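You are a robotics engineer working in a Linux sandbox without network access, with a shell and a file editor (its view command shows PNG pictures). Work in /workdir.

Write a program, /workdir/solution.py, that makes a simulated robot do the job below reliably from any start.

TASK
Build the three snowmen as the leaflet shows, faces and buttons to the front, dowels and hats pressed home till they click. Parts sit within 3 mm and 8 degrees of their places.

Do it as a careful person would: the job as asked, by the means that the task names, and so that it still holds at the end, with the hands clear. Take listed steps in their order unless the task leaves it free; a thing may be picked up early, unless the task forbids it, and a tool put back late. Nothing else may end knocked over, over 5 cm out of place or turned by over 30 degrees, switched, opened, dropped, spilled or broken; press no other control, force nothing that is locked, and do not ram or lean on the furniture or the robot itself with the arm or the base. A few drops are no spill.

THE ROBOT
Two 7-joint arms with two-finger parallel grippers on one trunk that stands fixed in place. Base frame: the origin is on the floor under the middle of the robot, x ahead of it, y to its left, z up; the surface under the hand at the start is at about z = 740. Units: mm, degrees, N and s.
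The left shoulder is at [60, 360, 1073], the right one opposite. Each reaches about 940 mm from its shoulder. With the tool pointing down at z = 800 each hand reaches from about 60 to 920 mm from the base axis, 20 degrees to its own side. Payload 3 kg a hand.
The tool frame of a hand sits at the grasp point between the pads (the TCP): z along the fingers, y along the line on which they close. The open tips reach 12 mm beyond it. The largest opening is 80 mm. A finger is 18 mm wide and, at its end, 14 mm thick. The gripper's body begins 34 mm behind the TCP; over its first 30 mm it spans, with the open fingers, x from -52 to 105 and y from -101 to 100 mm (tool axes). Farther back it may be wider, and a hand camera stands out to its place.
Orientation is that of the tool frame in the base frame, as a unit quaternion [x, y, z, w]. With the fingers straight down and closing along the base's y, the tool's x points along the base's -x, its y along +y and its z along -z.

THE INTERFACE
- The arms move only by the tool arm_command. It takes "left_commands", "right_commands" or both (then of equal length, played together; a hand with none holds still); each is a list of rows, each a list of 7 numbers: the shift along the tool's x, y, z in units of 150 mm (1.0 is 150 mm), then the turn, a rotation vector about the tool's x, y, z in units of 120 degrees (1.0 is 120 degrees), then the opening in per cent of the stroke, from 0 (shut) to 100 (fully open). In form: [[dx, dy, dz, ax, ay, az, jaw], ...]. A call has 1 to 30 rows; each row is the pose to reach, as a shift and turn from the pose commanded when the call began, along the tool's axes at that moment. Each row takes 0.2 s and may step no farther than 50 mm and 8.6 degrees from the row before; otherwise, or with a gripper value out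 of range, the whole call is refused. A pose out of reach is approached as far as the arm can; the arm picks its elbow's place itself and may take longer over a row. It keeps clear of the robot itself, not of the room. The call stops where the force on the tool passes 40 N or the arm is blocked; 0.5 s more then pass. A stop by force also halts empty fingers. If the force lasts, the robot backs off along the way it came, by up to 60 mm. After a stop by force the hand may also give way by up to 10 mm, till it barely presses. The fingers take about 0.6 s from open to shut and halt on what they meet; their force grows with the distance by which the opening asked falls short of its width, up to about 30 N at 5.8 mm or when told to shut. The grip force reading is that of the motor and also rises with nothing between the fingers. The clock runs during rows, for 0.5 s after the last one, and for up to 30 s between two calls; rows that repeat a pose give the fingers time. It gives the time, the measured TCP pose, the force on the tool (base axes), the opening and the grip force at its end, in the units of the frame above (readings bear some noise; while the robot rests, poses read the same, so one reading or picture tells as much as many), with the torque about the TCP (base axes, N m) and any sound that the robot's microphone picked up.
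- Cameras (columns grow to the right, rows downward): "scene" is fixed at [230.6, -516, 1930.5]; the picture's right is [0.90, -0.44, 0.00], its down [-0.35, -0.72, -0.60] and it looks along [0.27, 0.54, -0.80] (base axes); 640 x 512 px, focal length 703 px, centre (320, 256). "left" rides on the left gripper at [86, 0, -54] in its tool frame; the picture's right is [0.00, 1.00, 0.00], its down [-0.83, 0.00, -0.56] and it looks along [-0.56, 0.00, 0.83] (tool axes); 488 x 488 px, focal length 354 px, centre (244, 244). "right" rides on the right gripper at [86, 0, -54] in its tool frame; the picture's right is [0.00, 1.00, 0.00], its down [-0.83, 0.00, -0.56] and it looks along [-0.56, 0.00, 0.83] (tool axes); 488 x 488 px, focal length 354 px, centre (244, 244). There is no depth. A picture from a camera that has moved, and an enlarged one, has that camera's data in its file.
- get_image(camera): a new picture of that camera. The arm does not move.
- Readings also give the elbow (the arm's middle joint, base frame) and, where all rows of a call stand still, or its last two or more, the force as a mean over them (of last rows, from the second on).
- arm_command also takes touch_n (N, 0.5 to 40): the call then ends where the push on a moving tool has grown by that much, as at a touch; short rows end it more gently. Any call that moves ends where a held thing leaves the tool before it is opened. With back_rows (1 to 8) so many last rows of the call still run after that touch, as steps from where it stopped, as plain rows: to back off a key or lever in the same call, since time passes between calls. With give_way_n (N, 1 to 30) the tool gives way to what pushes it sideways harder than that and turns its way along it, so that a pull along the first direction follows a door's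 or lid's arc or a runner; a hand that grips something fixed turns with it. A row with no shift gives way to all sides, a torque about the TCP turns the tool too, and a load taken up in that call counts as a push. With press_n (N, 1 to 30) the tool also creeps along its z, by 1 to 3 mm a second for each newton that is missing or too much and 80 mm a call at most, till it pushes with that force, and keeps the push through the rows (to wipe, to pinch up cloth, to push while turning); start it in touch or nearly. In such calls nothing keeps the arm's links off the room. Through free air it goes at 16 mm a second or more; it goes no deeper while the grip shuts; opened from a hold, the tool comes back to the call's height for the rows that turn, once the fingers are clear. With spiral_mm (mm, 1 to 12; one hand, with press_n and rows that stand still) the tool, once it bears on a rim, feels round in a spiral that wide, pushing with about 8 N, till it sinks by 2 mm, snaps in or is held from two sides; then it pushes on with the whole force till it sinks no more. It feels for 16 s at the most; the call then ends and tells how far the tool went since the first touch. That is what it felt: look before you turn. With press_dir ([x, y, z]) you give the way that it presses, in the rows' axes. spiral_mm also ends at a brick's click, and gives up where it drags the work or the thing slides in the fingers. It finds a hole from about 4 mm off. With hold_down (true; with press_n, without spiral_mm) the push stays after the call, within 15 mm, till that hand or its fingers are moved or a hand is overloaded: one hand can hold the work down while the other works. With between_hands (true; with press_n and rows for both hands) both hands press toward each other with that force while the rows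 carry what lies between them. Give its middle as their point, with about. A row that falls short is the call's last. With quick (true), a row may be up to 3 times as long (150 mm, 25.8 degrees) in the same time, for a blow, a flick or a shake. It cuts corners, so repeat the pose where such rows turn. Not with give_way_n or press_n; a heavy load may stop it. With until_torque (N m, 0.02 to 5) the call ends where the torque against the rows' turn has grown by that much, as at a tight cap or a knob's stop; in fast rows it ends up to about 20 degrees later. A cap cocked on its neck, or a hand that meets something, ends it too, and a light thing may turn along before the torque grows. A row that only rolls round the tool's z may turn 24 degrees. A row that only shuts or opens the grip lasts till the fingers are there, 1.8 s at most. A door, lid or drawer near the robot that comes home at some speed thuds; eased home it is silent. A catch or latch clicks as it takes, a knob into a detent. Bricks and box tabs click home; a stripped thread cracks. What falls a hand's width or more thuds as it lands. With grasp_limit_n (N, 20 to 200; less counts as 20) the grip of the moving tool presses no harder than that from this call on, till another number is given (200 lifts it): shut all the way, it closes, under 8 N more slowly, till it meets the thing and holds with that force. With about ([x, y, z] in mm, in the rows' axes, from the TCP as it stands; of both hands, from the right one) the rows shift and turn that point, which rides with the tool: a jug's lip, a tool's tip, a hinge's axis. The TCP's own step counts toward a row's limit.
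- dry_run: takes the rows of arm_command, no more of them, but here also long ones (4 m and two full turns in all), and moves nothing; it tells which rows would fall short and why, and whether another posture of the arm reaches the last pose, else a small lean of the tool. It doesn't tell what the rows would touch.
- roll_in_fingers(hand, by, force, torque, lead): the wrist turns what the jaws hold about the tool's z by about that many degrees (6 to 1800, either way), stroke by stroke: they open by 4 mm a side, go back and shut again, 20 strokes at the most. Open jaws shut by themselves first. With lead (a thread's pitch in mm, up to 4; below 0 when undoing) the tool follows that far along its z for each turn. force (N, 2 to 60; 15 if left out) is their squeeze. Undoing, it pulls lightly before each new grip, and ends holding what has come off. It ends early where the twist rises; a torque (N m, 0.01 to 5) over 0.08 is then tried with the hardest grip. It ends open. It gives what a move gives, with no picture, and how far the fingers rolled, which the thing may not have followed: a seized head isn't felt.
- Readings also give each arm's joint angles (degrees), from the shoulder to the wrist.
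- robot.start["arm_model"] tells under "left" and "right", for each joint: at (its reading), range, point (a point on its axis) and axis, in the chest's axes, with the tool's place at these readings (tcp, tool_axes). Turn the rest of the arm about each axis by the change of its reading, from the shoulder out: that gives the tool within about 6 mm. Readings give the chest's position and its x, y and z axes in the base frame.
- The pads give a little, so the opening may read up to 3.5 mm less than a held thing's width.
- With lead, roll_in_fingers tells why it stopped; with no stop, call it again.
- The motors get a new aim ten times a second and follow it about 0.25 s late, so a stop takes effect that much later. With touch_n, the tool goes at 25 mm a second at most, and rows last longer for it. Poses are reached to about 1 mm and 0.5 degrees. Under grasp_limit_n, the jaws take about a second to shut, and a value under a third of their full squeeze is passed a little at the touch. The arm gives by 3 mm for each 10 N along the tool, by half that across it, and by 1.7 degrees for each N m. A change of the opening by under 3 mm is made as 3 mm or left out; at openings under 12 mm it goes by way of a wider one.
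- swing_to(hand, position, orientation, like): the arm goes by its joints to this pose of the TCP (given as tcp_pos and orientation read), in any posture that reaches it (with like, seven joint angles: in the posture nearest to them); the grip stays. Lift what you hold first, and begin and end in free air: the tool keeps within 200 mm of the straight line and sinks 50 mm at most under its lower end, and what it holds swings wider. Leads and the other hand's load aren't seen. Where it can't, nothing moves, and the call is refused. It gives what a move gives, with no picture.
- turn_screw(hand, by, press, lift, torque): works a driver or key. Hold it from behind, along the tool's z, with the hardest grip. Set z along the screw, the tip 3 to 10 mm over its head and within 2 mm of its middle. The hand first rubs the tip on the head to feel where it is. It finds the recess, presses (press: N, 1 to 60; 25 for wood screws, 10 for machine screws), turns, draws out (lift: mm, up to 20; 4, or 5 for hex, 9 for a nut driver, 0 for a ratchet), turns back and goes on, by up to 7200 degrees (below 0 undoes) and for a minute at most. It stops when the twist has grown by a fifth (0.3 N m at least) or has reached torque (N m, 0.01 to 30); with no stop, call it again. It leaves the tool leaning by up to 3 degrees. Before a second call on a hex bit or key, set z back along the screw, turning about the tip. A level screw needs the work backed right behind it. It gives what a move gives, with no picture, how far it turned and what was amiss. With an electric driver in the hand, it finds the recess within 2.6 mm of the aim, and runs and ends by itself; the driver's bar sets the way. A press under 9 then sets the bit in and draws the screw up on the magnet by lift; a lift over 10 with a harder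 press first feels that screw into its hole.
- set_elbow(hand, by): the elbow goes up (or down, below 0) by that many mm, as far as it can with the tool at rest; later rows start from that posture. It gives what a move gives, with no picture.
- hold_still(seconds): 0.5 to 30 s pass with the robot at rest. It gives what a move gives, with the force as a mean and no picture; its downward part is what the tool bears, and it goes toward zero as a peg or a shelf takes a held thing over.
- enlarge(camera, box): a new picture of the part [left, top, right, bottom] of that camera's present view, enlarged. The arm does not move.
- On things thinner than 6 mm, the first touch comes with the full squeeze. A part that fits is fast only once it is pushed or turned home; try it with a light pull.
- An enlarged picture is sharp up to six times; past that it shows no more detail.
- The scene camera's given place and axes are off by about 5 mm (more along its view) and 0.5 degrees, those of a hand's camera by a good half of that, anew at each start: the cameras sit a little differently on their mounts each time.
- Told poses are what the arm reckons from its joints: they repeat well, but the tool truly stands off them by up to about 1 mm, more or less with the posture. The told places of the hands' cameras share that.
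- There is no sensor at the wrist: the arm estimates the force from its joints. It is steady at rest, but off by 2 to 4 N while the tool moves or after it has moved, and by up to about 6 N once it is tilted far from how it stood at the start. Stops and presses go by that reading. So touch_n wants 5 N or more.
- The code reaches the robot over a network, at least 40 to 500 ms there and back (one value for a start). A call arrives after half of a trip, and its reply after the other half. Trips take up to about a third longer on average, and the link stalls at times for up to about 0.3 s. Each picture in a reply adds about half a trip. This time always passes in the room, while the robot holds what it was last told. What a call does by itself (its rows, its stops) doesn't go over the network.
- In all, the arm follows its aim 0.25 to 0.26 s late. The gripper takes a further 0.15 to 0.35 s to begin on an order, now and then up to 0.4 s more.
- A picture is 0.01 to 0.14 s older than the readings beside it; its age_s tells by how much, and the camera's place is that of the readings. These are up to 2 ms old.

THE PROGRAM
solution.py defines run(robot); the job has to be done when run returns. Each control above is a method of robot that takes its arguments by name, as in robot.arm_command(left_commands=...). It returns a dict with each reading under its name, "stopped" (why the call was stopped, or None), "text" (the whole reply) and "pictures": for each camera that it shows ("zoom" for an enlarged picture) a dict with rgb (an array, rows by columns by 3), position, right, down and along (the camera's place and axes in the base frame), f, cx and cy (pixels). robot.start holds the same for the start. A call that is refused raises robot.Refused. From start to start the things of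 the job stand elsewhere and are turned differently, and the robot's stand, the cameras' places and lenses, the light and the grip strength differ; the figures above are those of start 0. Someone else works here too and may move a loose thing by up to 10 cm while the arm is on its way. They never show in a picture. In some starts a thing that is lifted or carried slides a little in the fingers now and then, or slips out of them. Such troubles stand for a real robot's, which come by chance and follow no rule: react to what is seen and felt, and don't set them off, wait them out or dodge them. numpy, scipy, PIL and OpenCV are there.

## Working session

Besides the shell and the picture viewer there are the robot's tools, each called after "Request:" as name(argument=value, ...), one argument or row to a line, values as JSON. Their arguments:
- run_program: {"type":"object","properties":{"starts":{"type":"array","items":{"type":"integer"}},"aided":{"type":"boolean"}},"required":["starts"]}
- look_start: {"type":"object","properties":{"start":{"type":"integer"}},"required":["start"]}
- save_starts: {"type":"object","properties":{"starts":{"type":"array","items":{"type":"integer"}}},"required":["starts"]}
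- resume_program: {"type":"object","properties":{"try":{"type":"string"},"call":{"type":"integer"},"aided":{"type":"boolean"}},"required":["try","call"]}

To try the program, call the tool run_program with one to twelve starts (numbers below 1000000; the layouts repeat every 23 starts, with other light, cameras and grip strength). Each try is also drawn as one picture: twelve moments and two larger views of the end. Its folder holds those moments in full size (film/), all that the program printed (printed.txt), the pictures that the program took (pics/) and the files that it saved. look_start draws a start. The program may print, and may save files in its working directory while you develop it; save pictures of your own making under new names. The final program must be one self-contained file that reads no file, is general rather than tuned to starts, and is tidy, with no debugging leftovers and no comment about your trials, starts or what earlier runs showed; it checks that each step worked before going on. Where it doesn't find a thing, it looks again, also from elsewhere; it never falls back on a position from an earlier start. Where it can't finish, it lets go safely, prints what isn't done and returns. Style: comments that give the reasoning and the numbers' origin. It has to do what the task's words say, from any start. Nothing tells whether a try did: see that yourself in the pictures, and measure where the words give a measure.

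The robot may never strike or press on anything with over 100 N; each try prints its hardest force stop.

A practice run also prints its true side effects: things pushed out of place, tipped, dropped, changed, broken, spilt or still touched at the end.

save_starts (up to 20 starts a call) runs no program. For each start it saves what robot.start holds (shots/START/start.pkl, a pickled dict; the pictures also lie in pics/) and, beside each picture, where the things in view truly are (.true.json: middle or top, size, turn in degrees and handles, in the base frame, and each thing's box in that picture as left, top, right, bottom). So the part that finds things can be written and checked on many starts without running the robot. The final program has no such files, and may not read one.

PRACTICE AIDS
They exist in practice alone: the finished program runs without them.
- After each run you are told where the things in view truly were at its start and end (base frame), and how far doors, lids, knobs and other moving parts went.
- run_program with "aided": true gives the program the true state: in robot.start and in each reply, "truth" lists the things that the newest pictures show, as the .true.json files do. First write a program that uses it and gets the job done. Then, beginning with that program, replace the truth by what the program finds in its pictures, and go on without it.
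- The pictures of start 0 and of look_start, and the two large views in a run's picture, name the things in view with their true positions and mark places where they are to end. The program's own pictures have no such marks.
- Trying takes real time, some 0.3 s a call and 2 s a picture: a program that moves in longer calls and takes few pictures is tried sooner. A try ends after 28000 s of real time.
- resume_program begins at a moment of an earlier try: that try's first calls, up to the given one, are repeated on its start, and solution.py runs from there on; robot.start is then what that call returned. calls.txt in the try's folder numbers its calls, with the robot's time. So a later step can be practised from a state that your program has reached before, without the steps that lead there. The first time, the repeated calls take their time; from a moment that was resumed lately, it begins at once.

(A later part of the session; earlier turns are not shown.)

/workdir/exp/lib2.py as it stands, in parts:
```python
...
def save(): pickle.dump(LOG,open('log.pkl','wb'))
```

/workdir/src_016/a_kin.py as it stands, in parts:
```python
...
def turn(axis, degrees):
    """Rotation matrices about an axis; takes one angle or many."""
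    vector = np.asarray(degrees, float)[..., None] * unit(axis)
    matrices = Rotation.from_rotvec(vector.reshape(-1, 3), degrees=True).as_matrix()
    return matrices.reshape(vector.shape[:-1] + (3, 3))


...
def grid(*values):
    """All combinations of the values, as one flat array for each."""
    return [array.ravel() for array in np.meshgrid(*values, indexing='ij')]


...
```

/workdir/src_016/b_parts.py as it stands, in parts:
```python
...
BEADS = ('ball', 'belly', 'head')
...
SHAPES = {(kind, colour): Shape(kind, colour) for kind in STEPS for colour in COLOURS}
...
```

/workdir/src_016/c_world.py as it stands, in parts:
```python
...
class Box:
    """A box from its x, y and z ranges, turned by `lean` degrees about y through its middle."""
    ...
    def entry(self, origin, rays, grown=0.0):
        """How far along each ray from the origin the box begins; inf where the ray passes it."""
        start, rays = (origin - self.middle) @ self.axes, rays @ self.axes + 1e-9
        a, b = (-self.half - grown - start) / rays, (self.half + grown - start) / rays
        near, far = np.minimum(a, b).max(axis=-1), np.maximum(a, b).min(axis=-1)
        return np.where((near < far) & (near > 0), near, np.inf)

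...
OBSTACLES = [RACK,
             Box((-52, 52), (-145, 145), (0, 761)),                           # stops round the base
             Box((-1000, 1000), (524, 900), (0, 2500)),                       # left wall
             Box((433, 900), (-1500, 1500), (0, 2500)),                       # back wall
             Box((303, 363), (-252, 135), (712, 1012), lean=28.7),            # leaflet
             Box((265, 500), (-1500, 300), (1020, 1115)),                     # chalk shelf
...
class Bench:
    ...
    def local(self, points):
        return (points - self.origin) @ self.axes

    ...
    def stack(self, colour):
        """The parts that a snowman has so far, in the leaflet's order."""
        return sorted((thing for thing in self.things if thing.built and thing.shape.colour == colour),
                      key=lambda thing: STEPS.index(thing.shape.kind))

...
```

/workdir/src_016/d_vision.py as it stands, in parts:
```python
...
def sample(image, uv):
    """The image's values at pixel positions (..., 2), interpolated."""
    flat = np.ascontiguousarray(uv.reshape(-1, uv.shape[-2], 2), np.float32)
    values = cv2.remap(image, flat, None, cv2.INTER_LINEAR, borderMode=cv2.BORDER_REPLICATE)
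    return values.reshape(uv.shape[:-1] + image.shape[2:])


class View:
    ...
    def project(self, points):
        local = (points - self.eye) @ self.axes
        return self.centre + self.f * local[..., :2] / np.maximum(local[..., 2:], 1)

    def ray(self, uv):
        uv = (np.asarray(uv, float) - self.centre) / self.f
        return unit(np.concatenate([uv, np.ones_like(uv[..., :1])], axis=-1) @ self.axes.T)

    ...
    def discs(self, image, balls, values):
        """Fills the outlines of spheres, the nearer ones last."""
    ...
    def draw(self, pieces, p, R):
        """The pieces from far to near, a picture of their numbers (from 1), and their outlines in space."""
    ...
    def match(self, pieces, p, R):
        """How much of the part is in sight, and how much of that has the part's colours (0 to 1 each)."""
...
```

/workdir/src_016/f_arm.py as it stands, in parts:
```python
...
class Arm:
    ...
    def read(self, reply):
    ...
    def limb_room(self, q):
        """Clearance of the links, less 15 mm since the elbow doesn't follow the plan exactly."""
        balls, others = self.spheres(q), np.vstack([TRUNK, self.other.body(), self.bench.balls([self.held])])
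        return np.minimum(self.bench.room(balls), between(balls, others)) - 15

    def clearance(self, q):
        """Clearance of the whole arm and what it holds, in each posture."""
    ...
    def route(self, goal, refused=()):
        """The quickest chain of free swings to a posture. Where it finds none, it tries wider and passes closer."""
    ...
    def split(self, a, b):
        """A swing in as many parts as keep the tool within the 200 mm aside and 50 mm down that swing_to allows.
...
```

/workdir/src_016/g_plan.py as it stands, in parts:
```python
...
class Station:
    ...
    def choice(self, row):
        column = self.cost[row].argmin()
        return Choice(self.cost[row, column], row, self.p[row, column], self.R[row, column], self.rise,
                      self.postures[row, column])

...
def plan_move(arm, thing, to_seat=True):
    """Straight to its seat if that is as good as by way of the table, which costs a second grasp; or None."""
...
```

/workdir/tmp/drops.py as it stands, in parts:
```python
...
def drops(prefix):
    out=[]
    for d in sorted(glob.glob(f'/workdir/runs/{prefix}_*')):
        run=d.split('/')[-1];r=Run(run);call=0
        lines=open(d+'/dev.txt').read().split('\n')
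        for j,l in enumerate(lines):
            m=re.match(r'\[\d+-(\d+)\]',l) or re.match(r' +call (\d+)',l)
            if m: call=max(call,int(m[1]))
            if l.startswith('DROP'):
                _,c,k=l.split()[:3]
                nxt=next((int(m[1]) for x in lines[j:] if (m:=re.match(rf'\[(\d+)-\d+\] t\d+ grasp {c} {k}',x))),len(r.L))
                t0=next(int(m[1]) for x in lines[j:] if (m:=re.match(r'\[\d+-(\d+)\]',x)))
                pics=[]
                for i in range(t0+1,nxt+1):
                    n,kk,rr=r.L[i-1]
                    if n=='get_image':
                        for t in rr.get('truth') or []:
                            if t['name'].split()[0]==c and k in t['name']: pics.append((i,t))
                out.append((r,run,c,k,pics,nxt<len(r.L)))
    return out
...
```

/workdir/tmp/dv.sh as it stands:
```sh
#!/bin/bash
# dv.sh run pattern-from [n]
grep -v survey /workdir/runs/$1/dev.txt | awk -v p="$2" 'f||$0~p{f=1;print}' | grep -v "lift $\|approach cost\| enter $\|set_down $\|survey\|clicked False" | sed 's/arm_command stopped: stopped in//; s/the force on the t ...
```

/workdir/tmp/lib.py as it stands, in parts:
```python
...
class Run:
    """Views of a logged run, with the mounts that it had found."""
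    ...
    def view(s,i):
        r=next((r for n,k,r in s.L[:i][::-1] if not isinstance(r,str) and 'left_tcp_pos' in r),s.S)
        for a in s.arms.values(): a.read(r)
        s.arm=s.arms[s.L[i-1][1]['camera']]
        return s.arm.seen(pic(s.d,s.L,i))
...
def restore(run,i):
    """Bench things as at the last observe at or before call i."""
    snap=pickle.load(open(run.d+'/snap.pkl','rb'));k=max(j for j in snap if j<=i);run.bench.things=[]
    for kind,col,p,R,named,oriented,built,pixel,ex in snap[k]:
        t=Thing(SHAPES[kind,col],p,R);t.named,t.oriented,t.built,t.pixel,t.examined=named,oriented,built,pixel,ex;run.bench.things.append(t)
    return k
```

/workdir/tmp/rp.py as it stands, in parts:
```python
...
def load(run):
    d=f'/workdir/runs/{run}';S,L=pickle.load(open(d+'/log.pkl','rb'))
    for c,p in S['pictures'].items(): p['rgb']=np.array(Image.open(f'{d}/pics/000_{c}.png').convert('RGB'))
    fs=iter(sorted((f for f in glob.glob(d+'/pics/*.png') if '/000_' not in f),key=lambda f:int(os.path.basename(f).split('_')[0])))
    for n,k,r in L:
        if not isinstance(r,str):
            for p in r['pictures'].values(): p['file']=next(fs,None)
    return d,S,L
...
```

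View /workdir/tmp/g.png

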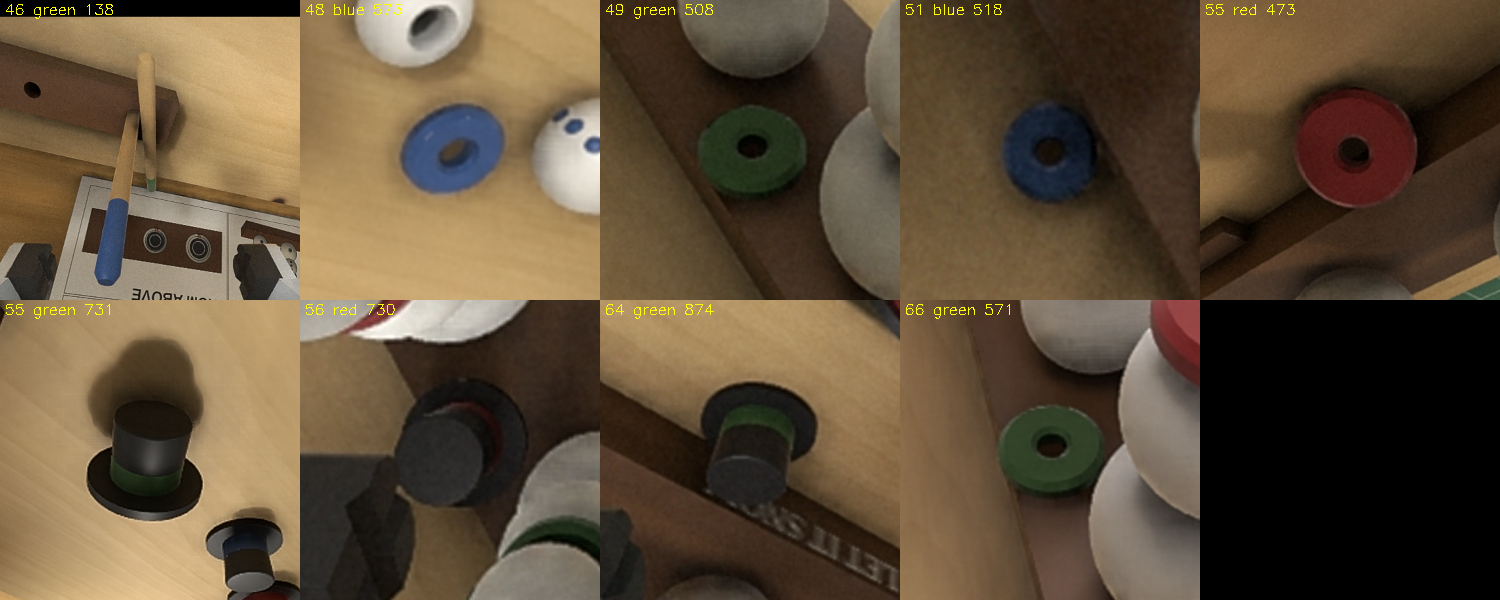

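```bash
cd /workdir && cat > tmp/slips.py <<'E'
import pickle,sys,re,glob,numpy as np
for d in sorted(sum((glob.glob(f'/workdir/runs/{a}*') for a in sys.argv[1:]),[])):
    try: S,L=pickle.load(open(d+'/log.pkl','rb'));lines=open(d+'/dev.txt').read().split('\n')
    except Exception: continue
    o=np.array(re.search(r'calibrate \[.*?\] \[(.*?)\]',' '.join(lines))[1].split(),float)
    for j,l in enumerate(lines):
        m=re.match(r'\[(\d+)-(\d+)\] t\d+ grasp (\w+) (\w+) (\w+) (\w+) cost',l)
        if not m or m[4]=='scarf': continue
        b=int(m[2]);h=m[5];t0=L[b-1][2]['t'];p0=np.array(L[b-1][2][h+'_tcp_pos']);way=0;p=p0
        end=next((int(mm[1]) for x in lines[j:] if (mm:=re.match(r'\[(\d+)-\d+\] t\d+ release',x))),b)
        for i in range(b,end):
            n,k,r=L[i]
            if isinstance(r,str) or 't' not in r or h+'_tcp_pos' not in r: continue
            q=np.array(r[h+'_tcp_pos']);way+=np.linalg.norm(q-p);p=q
            if r['stopped'] and 'left the' in r['stopped']:
                T=next((t for n2,k2,r2 in L[i+2:i+40] if not isinstance(r2,str) and r2['pictures'] for t in r2.get('truth') or [] if t['name'].split()[0]==m[3] and m[4] in t['name']),None)
                print(d[-11:],i+1,m[3],m[4],n[:5],f"dt {r['t']-t0:.1f} way {way:.0f}",(p-o).round(),'->',T and ((np.array(T['centre'])-o).round(),T['tilt']));break
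E
python3 tmp/slips.py 012 014 015 016; tmp/dv.sh 016_start46 "blue ball" 8; tmp/dv.sh 016_start50 "grasp green hat" 42 | grep -v "examine\|settle\|gauge"
```

```text
/012_start4 64 red ball swing dt 3.3 way 153 [ 70. 343. 887.] -> (array([ 87., 364., 774.]), 0)
014_start22 287 red belly swing dt 2.0 way 56 [-278. -216.  819.] -> (array([-362., -231.,  762.]), 139)
/014_start4 101 red ball swing dt 2.5 way 55 [ 95. 420. 832.] -> (array([ 98., 422., 774.]), 0)
/014_start4 419 red hat swing dt 3.7 way 349 [  45. -117.  991.] -> (array([158., -90., 765.]), 104)
/014_start4 460 red hat arm_c dt 1.2 way 54 [150. -90. 827.] -> (array([167., -91., 762.]), 0)
015_start24 355 blue belly swing dt 3.5 way 278 [-17. 206. 978.] -> (array([ -1., 217., 765.]), 41)
015_start24 636 blue belly swing dt 8.0 way 199 [-162.  257.  816.] -> (array([ -1., -88., 819.]), 0)
015_start24 667 green head arm_c dt 1.2 way 55 [-130.  253.  818.] -> (array([-344.,  300.,  753.]), 67)
015_start34 193 red ball arm_c dt 1.2 way 55 [-158.  303.  824.] -> (array([-227.,  214.,  767.]), 90)
015_start34 423 green belly arm_c dt 1.3 way 56 [ 85. 192. 825.] -> (array([ 79., 195., 766.]), 0)
015_start34 785 blue head swing dt 2.6 way 400 [ 59.  70. 893.] -> (array([148., 164., 760.]), 139)
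016_start50 362 green belly swing dt 2.8 way 55 [175. 388. 824.] -> (array([175., 388., 766.]), 0)
016_start56 173 blue dowel swing dt 2.9 way 280 [  0. -85. 917.] -> (array([-209., -216.,  744.]), 90)
016_start65 106 green dowel swing dt 4.6 way 176 [ -90. -230.  876.] -> (array([-162., -229.,  749.]), 86)
016_start65 810 green hat swing dt 3.8 way 259 [ -67. -139.  875.] -> (array([ -70., -165.,  761.]), 0)
016_start66 213 red ball arm_c dt 1.4 way 56 [-155.  201.  825.] -> (array([-151.,  200.,  765.]), 0)
[294-311] t536 examine blue ball?~ [760.9 633.4 757.7] tilt 0.0 yaw 90.0 | T [681.0, 326.0, 767.0] 0 -167.0
[311-316] t546 examine blue ball [682.1 325.6 766.6] tilt 0.0 yaw -167.0 | T [681.0, 326.0, 767.0] 0 -167.0
[316-316] t546 grasp TROUBLE no free way for the arm
[316-316] t546 grasp TROUBLE no free way for the arm
[316-316] t546 grasp TROUBLE no free way for the arm
[316-316] t546 grasp TROUBLE no free way for the arm
[316-316] t546 grasp TROUBLE no free way for the arm
[316-316] t546 grasp TROUBLE no free way for the arm
[595-600] t1017 grasp green hat right on_its_seat cost 3 [-149, 0, 0] hold [0.3 0. 6.2] w 21.6/21.8
[603-604] t1022 sight_guide [648.3 120.4 892. ] [-0.009, -0.005, 1.0]
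 call 608 row 10 (right hand): ['heard: snap']
[609-611] t1038 release green hat [649.3 120.4 899. ] tilt 0.3 yaw -165.3 | T [650.0, 120.0, 894.0] 1 -15.0
[611-615] t1042 lean_of green hat [650.1 120.1 898.1] tilt 0.0 yaw -165.3 | T [650.0, 120.0, 894.0] 1 -15.0 lean 1.1
[591-615] t1042 build green hat True
[615-619] t1050 inspect blue head [649.5 38.1 853.2] tilt 0.0 yaw -90.5 | T [644.0, 37.0, 854.0] 0 -90.0 high 0.0 None
[615-619] t1050 build blue head True
[623-628] t1069 grasp blue hat right on_its_seat cost 3 [-153, 0, 0] hold [-0.2 0. 5.6] w 18.7/19.4
DROP blue hat 0.0 [ 17. -284. 820.]
[629-631] t1073 enter TROUBLE dropped on purpose
[632-634] t1078 release blue hat [ 666. -159. 819.6] tilt 0.2 yaw 117.4 | T [665.0, -159.0, 759.0] 0 -90.0
[634-638] t1084 inspect blue hat [649.5 38.1 880.4] tilt 0.0 yaw -90.1 | T [665.0, -159.0, 759.0] 0 -90.0 high 0.0 it is not on its snowman
[645-650] t1107 grasp blue hat right on_its_seat cost 3 [-156, 0, 0] hold [0. 0. 6.3] w 18.7/19.4
[652-653] t1110 sight_guide [649.5 37. 875. ] [0.0, -0.008, 1.0]
 call 657 row 10 (right hand): ['heard: snap']
[658-660] t1126 release blue hat [650. 38.6 881.2] tilt 0.3 yaw 90.0 | T [665.0, -159.0, 759.0] 0 -90.0
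[660-664] t1130 lean_of blue hat [650.1 39.6 880.5] tilt 0.0 yaw 90.1 | T [665.0, -159.0, 759.0] 0 -90.0 lean 1.7
[619-664] t1130 build blue hat True
[664-671] t1140 lean_of green hat [651.6 120.6 898.1] tilt 0.0 yaw -165.3 | T [651.0, 120.0, 894.0] 0 -15.0 lean 2.1
[671-676] t1152 grasp green hat left on_its_seat cost 2 [71, 18, 0] hold [0.1 0. 6.8] w 21.6/21.8
[678-680] t1162 release green hat [649.2 121.3 898.1] tilt 0.2 yaw -165.3 | T [648.0, 122.0, 894.0] 1 -160.0
[680-688] t1171 lean_of green hat [654.4 120.3 898.1] tilt 0.0 yaw -165.3 | T [653.0, 120.0, 895.0] 1 -154.0 lean 4.9
[688-693] t1182 grasp green hat left on_its_seat cost 2 [12, 18, 0] hold [-0.4 0. 6. ] w 21.6/21.8
[695-697] t1190 release green hat [649.6 120.9 898.2] tilt 0.2 yaw -165.2 | T [649.0, 121.0, 895.0] 0 120.0
[697-707] t1200 lean_of green hat [654.8 119.6 898.1] tilt 0.0 yaw -165.3 | T [654.0, 120.0, 895.0] 2 126.0 lean 5.4
[707-712] t1212 grasp green hat left on_its_seat cost 2 [4, 18, 0] hold [0. 0. 5.9] w 21.6/21.8
[714-716] t1219 release green hat [649.4 121.1 898.1] tilt 0.2 yaw -165.2 | T [649.0, 121.0, 895.0] 0 47.0
[716-726] t1230 lean_of green hat [654.4 119.8 898.1] tilt 0.0 yaw -165.3 | T [653.0, 120.0, 894.0] 2 54.0 lean 5.0
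[726-731] t1241 grasp green hat left on_its_seat cost 2 [22, 18, 0] hold [0.5 0. 6. ] w 21.6/21.8
[733-735] t1250 release green hat [649.7 121.3 898.1] tilt 0.2 yaw -165.1 | T [649.0, 122.0, 894.0] 0 -43.0
```

```bash
cd /workdir && cat > tmp/t33.py <<'E'
exec(open('/workdir/tmp/lib.py').read())
r=Run('016_start46');print(restore(r,316));b=r.bench;v=r.view(316);a=r.arms['left']
for t in b.things:
    if np.linalg.norm(t.p[:2]-[682,326])<10: x=t
x.shape=SHAPES['ball','blue'];x.p=np.array([682.1,325.6,766.6]);x.R=turn(Z,-167-90);x.named=x.oriented=True
print(a.q,a.p,a.clearance(a.q[None]),a.other.p)
P=plan_move(a,x);print(P.cost,P.destination.__name__,P.pick.posture,a.clearance(P.pick.posture[None]),a.limb_room(P.pick.posture[None]))
try: print(a.route(P.pick.posture))
except Trouble as e: print(e)
for t in b.things: print(t.shape.name,t.named,b.local(t.p).round(),t.built,end='; ')
E
python3 tmp/t33.py; tmp/dv.sh 016_start66 "grasp blue head" 30 | grep -v "settle\|gauge"
```

```text
279
[ -22.3   31.    18.6  116.2   29.8   33.5 -106.3] [669.3 367.1 838.5] [44.48] [ 480.5 -299.5 1049.8]
14.293325111764279 on_its_seat [ 10.07  62.08  -1.74  57.52 -15.17 102.36 -20.99] [0.31] [0.31]
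no free way for the arm
red ball True [ 61. 381. 774.] False; green ball False [-72. 269. 771.] False; blue ball False [162. 459. 758.] False; red head False [ 33. 222. 766.] False; red belly False [-89. 106. 772.] False; blue belly False [105. 206. 764.] False; blue head False [-45. 206. 762.] False; blue ball True [ 83. 150. 767.] False; blue belly False [ 39. 481. 755.] False; red scarf True [145.   1. 760.] False; green scarf True [145. -67. 760.] False; blue scarf True [145.  71. 760.] False; green hat True [  -6. -207.  766.] False; red dowel True [ -0.  86. 894.] True; blue head False [ 276. -283.  753.] False; blue dowel True [ -0. -87. 859.] True; blue head False [  12. -361.  761.] False; blue head False [ 252. -285.  753.] False; [792-797] t1563 grasp blue head left on_its_seat cost 6 [-151, 12, 0] hold [-3.5 0. 6.1] w 26.0/27.0
[799-800] t1566 sight_guide [601.6 84.7 875.1] [0.016, -0.025, 1.0]
[803-805] t1580 release blue head [600.1 87.5 853.3] tilt 0.1 yaw -90.1 | T [595.0, 89.0, 854.0] 0 -90.0
[805-808] t1583 inspect blue head [599.5 87.9 853.2] tilt 0.0 yaw -90.0 | T [595.0, 89.0, 854.0] 0 -90.0 high 0.0 None
[789-808] t1583 build blue head True
[808-810] t1585 inspect red head [599.8 260.9 883. ] tilt 0.0 yaw -90.5 | T [594.0, 262.0, 883.0] 0 -90.0 high 0.0 None
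[808-810] t1585 build red head True
[810-814] t1591 examine red hat [ 614.6 -183.6 767.5] tilt 0.0 yaw 90.0 | T [615.0, -184.0, 762.0] 0 -90.0 removed
[814-819] t1602 grasp red hat right on_its_seat cost 5 [167, 12, 0] hold [0.3 0. 2.9] w 24.8/24.0
 call 825 arm_command stopped: ['heard: thud']
DROP red hat 0.85 [ -21. 48. 1111.]
[820-826] t1614 enter TROUBLE dropped on purpose
[827-829] t1619 release red hat [ 579. 222.1 1111.4] tilt 12.0 yaw -93.0 | T [546.0, 180.0, 765.0] 104 -92.0
[829-834] t1628 inspect red hat [599.8 260.9 917.6] tilt 0.0 yaw -90.1 | T [546.0, 180.0, 765.0] 104 -92.0 high 0.0 it is not on its snowman
[834-838] t1635 examine blue hat? [630.7 -91. 764.3] tilt 0.0 yaw 90.0 | T [630.0, -92.0, 759.0] 0 57.0 removed
[844-847] t1649 examine red hat [560. 184.7 783.6] tilt 103.0 yaw -179.8 | T [546.0, 180.0, 765.0] 104 -92.0 removed
[851-854] t1658 examine blue hat? [537.1 183.2 754.8] tilt 180.0 yaw 90.0 | T [630.0, -92.0, 759.0] 0 57.0 removed
[857-861] t1670 examine red hat [548.8 179.2 762.7] tilt 110.0 yaw -179.0 | T [546.0, 180.0, 765.0] 104 -92.0 removed
[810-903] t1734 build red hat False
[903-908] t1743 inspect blue head [599.5 87.9 853.2] tilt 180.0 yaw -89.2 | T [595.0, 89.0, 854.0] 0 -90.0 high 0.0 it sits 0.0 mm high and 180 degrees turned
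[908-916] t1761 grasp blue head left on_the_table cost 53 [15, 57, 0] hold [3. 0. 6.7] w 26.0/27.0
[923-925] t1780 release blue head [539. 493.6 762.5] tilt 90.0 yaw -119.7 | T [538.0, 493.0, 768.0] 90 -30.0
[925-935] t1795 examine blue head [538.5 492. 762.8] tilt 90.0 yaw -115.2 | T [538.0, 493.0, 768.0] 90 -30.0
[935-940] t1804 grasp blue head left on_its_seat cost 10 [65, -33, -1] hold [3.6 0. 6.7] w 26.0/27.0
[945-946] t1812 sight_guide [599.5 87.4 875. ] [-0.0, -0.004, 1.0]
[949-951] t1826 release blue head [599.7 87. 852.4] tilt 0.2 yaw -90.1 | T [595.0, 88.0, 854.0] 0 -90.0
```

```bash
cd /workdir && cat > tmp/t34.py <<'E'
exec(open('/workdir/tmp/lib.py').read())
import matplotlib;matplotlib.use('Agg');import matplotlib.pyplot as plt
rng=np.random.default_rng(0);D={'hat':[],'base':[],'board':[],'bead':[]}
for d in sorted(glob.glob('/workdir/runs/01[56]_*')):
    r=Run(d.split('/')[-1]);b=r.bench
    idx=[i+1 for i,(n,k,x) in enumerate(r.L) if n=='get_image' and i>20]
    for i in rng.choice(idx,14):
        v=r.view(i);T=r.L[i-1][2].get('truth') or [];other=np.zeros_like(v.robot)
        if any(np.linalg.norm(np.array(t['centre'])-v.eye)<125 for t in T): continue
        for t in T:
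            if 'box' in t: l,tp,rr,bt=map(int,t['box']);other[max(tp-6,0):bt+6,max(l-6,0):rr+6]=1
        log=np.log(v.rgb+2);F=np.stack([v.rgb.max(axis=2),log[...,0]-log[...,1],log[...,2]-log[...,1]],-1)
        def add(k,m):
            m=(cv2.erode(m.astype(np.uint8),np.ones((5,5)))>0)&(v.robot==0);x=F[m]
            if len(x): D[k].append(x[rng.integers(len(x),size=40)])
        for t in T:
            w=t['name'].split()
            if 'hat' in w and t['tilt']==0 and t['centre'][2]<770:
                s=SHAPES['hat',w[0]];p=np.array(t['centre'])-(s.low+s.high)/2*Z
                if (p-v.eye)@v.axes[:,2]>80:
                    pc,lab,_=v.draw(s.pieces,p,np.eye(3));add('hat',np.isin(lab,[j+1 for j,x in enumerate(pc) if x.material=='black']))
            if w[2] in BEADS and (np.array(t['centre'])-v.eye)@v.axes[:,2]>80:
                s=SHAPES[w[2],w[0]];m=np.zeros_like(v.robot);v.discs(m,np.array([[*t['centre'],s.radius*.7]]),[1]);add('bead',m>0)
        uv=np.stack(np.meshgrid(np.arange(488.),np.arange(488.)),-1);rays=v.ray(uv)@b.axes;e=b.local(v.eye)
        base=np.isfinite(Box((-40,40),(-130,130),(749,770)).entry(e,rays));add('base',base&(other==0))
        add('board',np.isfinite(Box((-110,120),(-220,400),(748,749)).entry(e,rays))&~np.isfinite(OBSTACLES[1].entry(e,rays,4))&~base&(other==0)&(F[...,0]<90))
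D={k:np.vstack(x) for k,x in D.items()};pickle.dump(D,open('/workdir/tmp/px.pkl','wb'))
f,ax=plt.subplots(1,2,figsize=(12,5.5))
for k,c in(('board','y'),('base','r'),('bead','c'),('hat','k')):
    x=D[k];ax[0].plot(x[:,0],x[:,1]-x[:,2],'.',c=c,ms=1.5,label=k);m=x[:,0]<90;ax[1].plot(x[m,1],x[m,2],'.',c=c,ms=1.5)
ax[0].set_xlim(0,160);ax[0].set_ylim(-.4,1.5);ax[0].grid();ax[1].grid();ax[1].set_xlim(-.4,.8);ax[1].set_ylim(-1,.4);plt.tight_layout();plt.savefig('/workdir/tmp/g.png',dpi=80)
E
python3 tmp/t34.py 2>&1 | tail -3
```

```text
    import matplotlib;matplotlib.use('Agg');import matplotlib.pyplot as plt
    ^^^^^^^^^^^^^^^^^
ModuleNotFoundError: No module named 'matplotlib'
```

View /workdir/tmp/g.png

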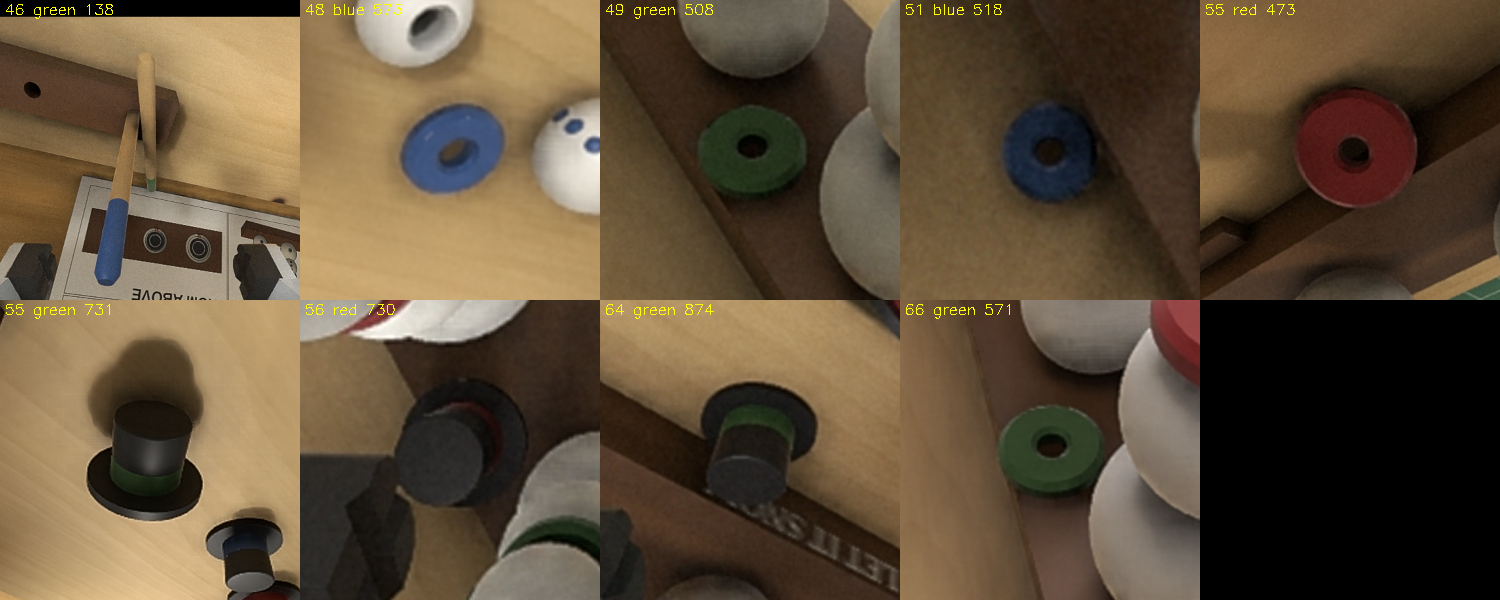

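```bash
cd /workdir && python3 - <<'E'
s=open('tmp/t34.py').read()
s=s.replace("import matplotlib;matplotlib.use('Agg');import matplotlib.pyplot as plt\n","")
s=s[:s.index('f,ax=plt')]+'''
im=np.full((480,800,3),255,np.uint8)
for k,c in(('board',(200,180,0)),('base',(255,0,0)),('bead',(0,200,255)),('hat',(0,0,0))):
    x=D[k];u=np.clip(x[:,0]*5,0,799).astype(int);w=np.clip(400-(x[:,1]-x[:,2])*300,0,479).astype(int);im[w,u]=c;im[w,np.minimum(u+1,799)]=c
for g in range(0,160,20): im[:,g*5]=160;cv2.putText(im,str(g),(g*5+2,475),0,.4,(0,0,0))
for g in np.arange(-.2,1.3,.2): im[int(400-g*300)]=160;cv2.putText(im,f'{g:.1f}',(2,int(398-g*300)),0,.4,(0,0,0))
Image.fromarray(im).save('/workdir/tmp/g.png')
'''
open('tmp/t34.py','w').write(s)
E
python3 tmp/t34.py 2>&1 | tail -3
```

```text
    if w[2] in BEADS and (np.array(t['centre'])-v.eye)@v.axes[:,2]>80:
       ~^^^
IndexError: list index out of range
```

View /workdir/tmp/g.png

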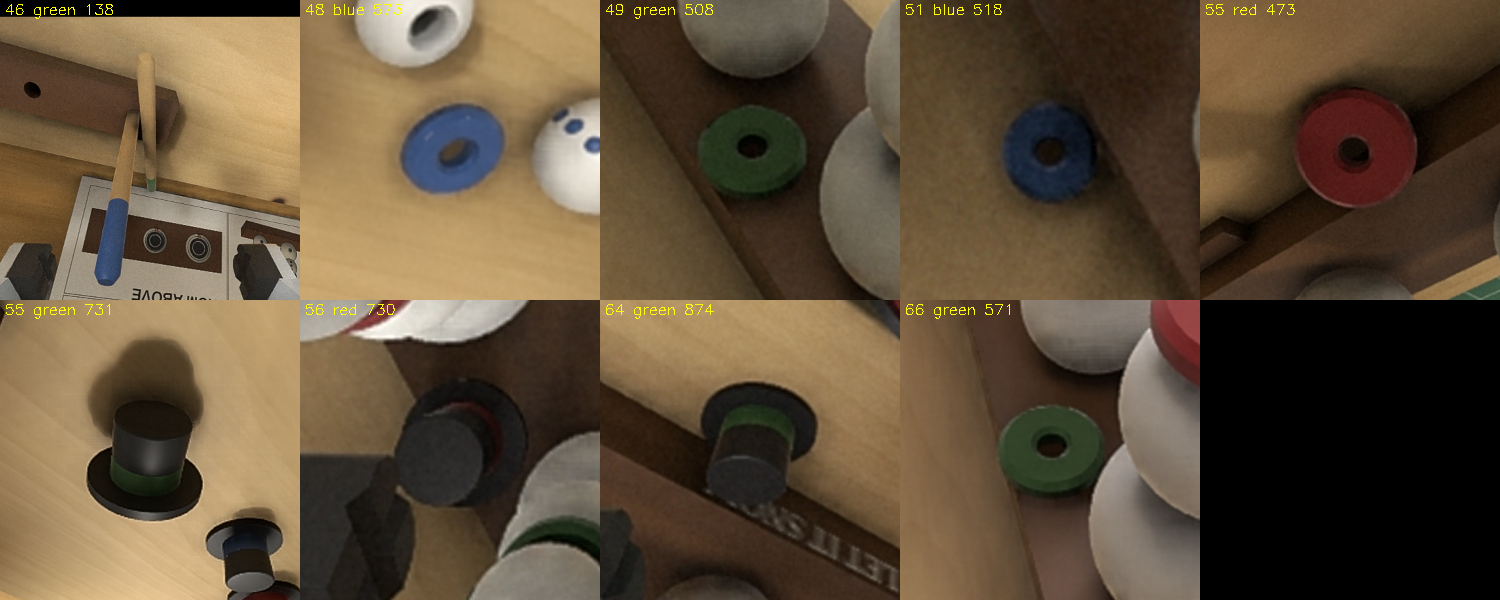

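```bash
cd /workdir && sed -i 's/if w\[2\] in BEADS and/if w[-1] in BEADS and/' tmp/t34.py && python3 tmp/t34.py 2>&1 | tail -3; ls -la tmp/g.png
```

```text
-rw-r--r-- 1 agent agent 55116 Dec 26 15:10 tmp/g.png
```

View /workdir/tmp/g.png

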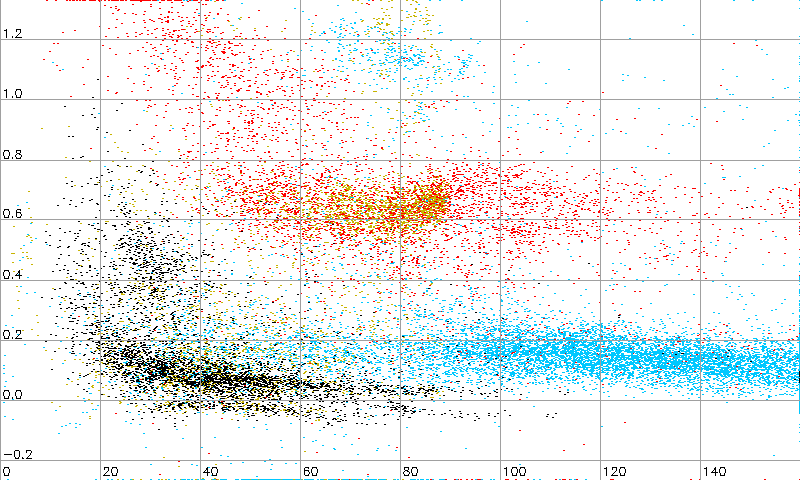

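```bash
cd /workdir && cat > tmp/t35.py <<'E'
exec(open('/workdir/tmp/lib.py').read())
r=Run('016_start49');b=r.bench
idx=[i+1 for i,(n,k,x) in enumerate(r.L[:60]) if n in('get_image','enlarge')]
ims=[]
for i in (idx[0],idx[1]):
    v=r.view(i);x,y=np.meshgrid(np.arange(80,-80,-.4),np.arange(170,-170,-.4),indexing='ij')
    P=b.origin+np.stack([x,y,0*x+761],-1)@b.axes.T
    im=np.clip(sample(v.rgb,v.project(P))*1.4,0,255).astype(np.uint8)
    for g in range(-160,170,20): im[:,int((170-g)/.4)]=(0,255,255) if g%100==0 else (0,120,120)
    for g in range(-60,70,20): im[int((80-g)/.4)]=(0,120,120)
    ims.append(im);print(b.local(v.eye))
Image.fromarray(np.vstack(ims)).save('/workdir/tmp/g.png')
E
python3 tmp/t35.py
```

```text
[ -58.1     3.38 1155.06]
[  -2.86 -141.54 1011.87]
```

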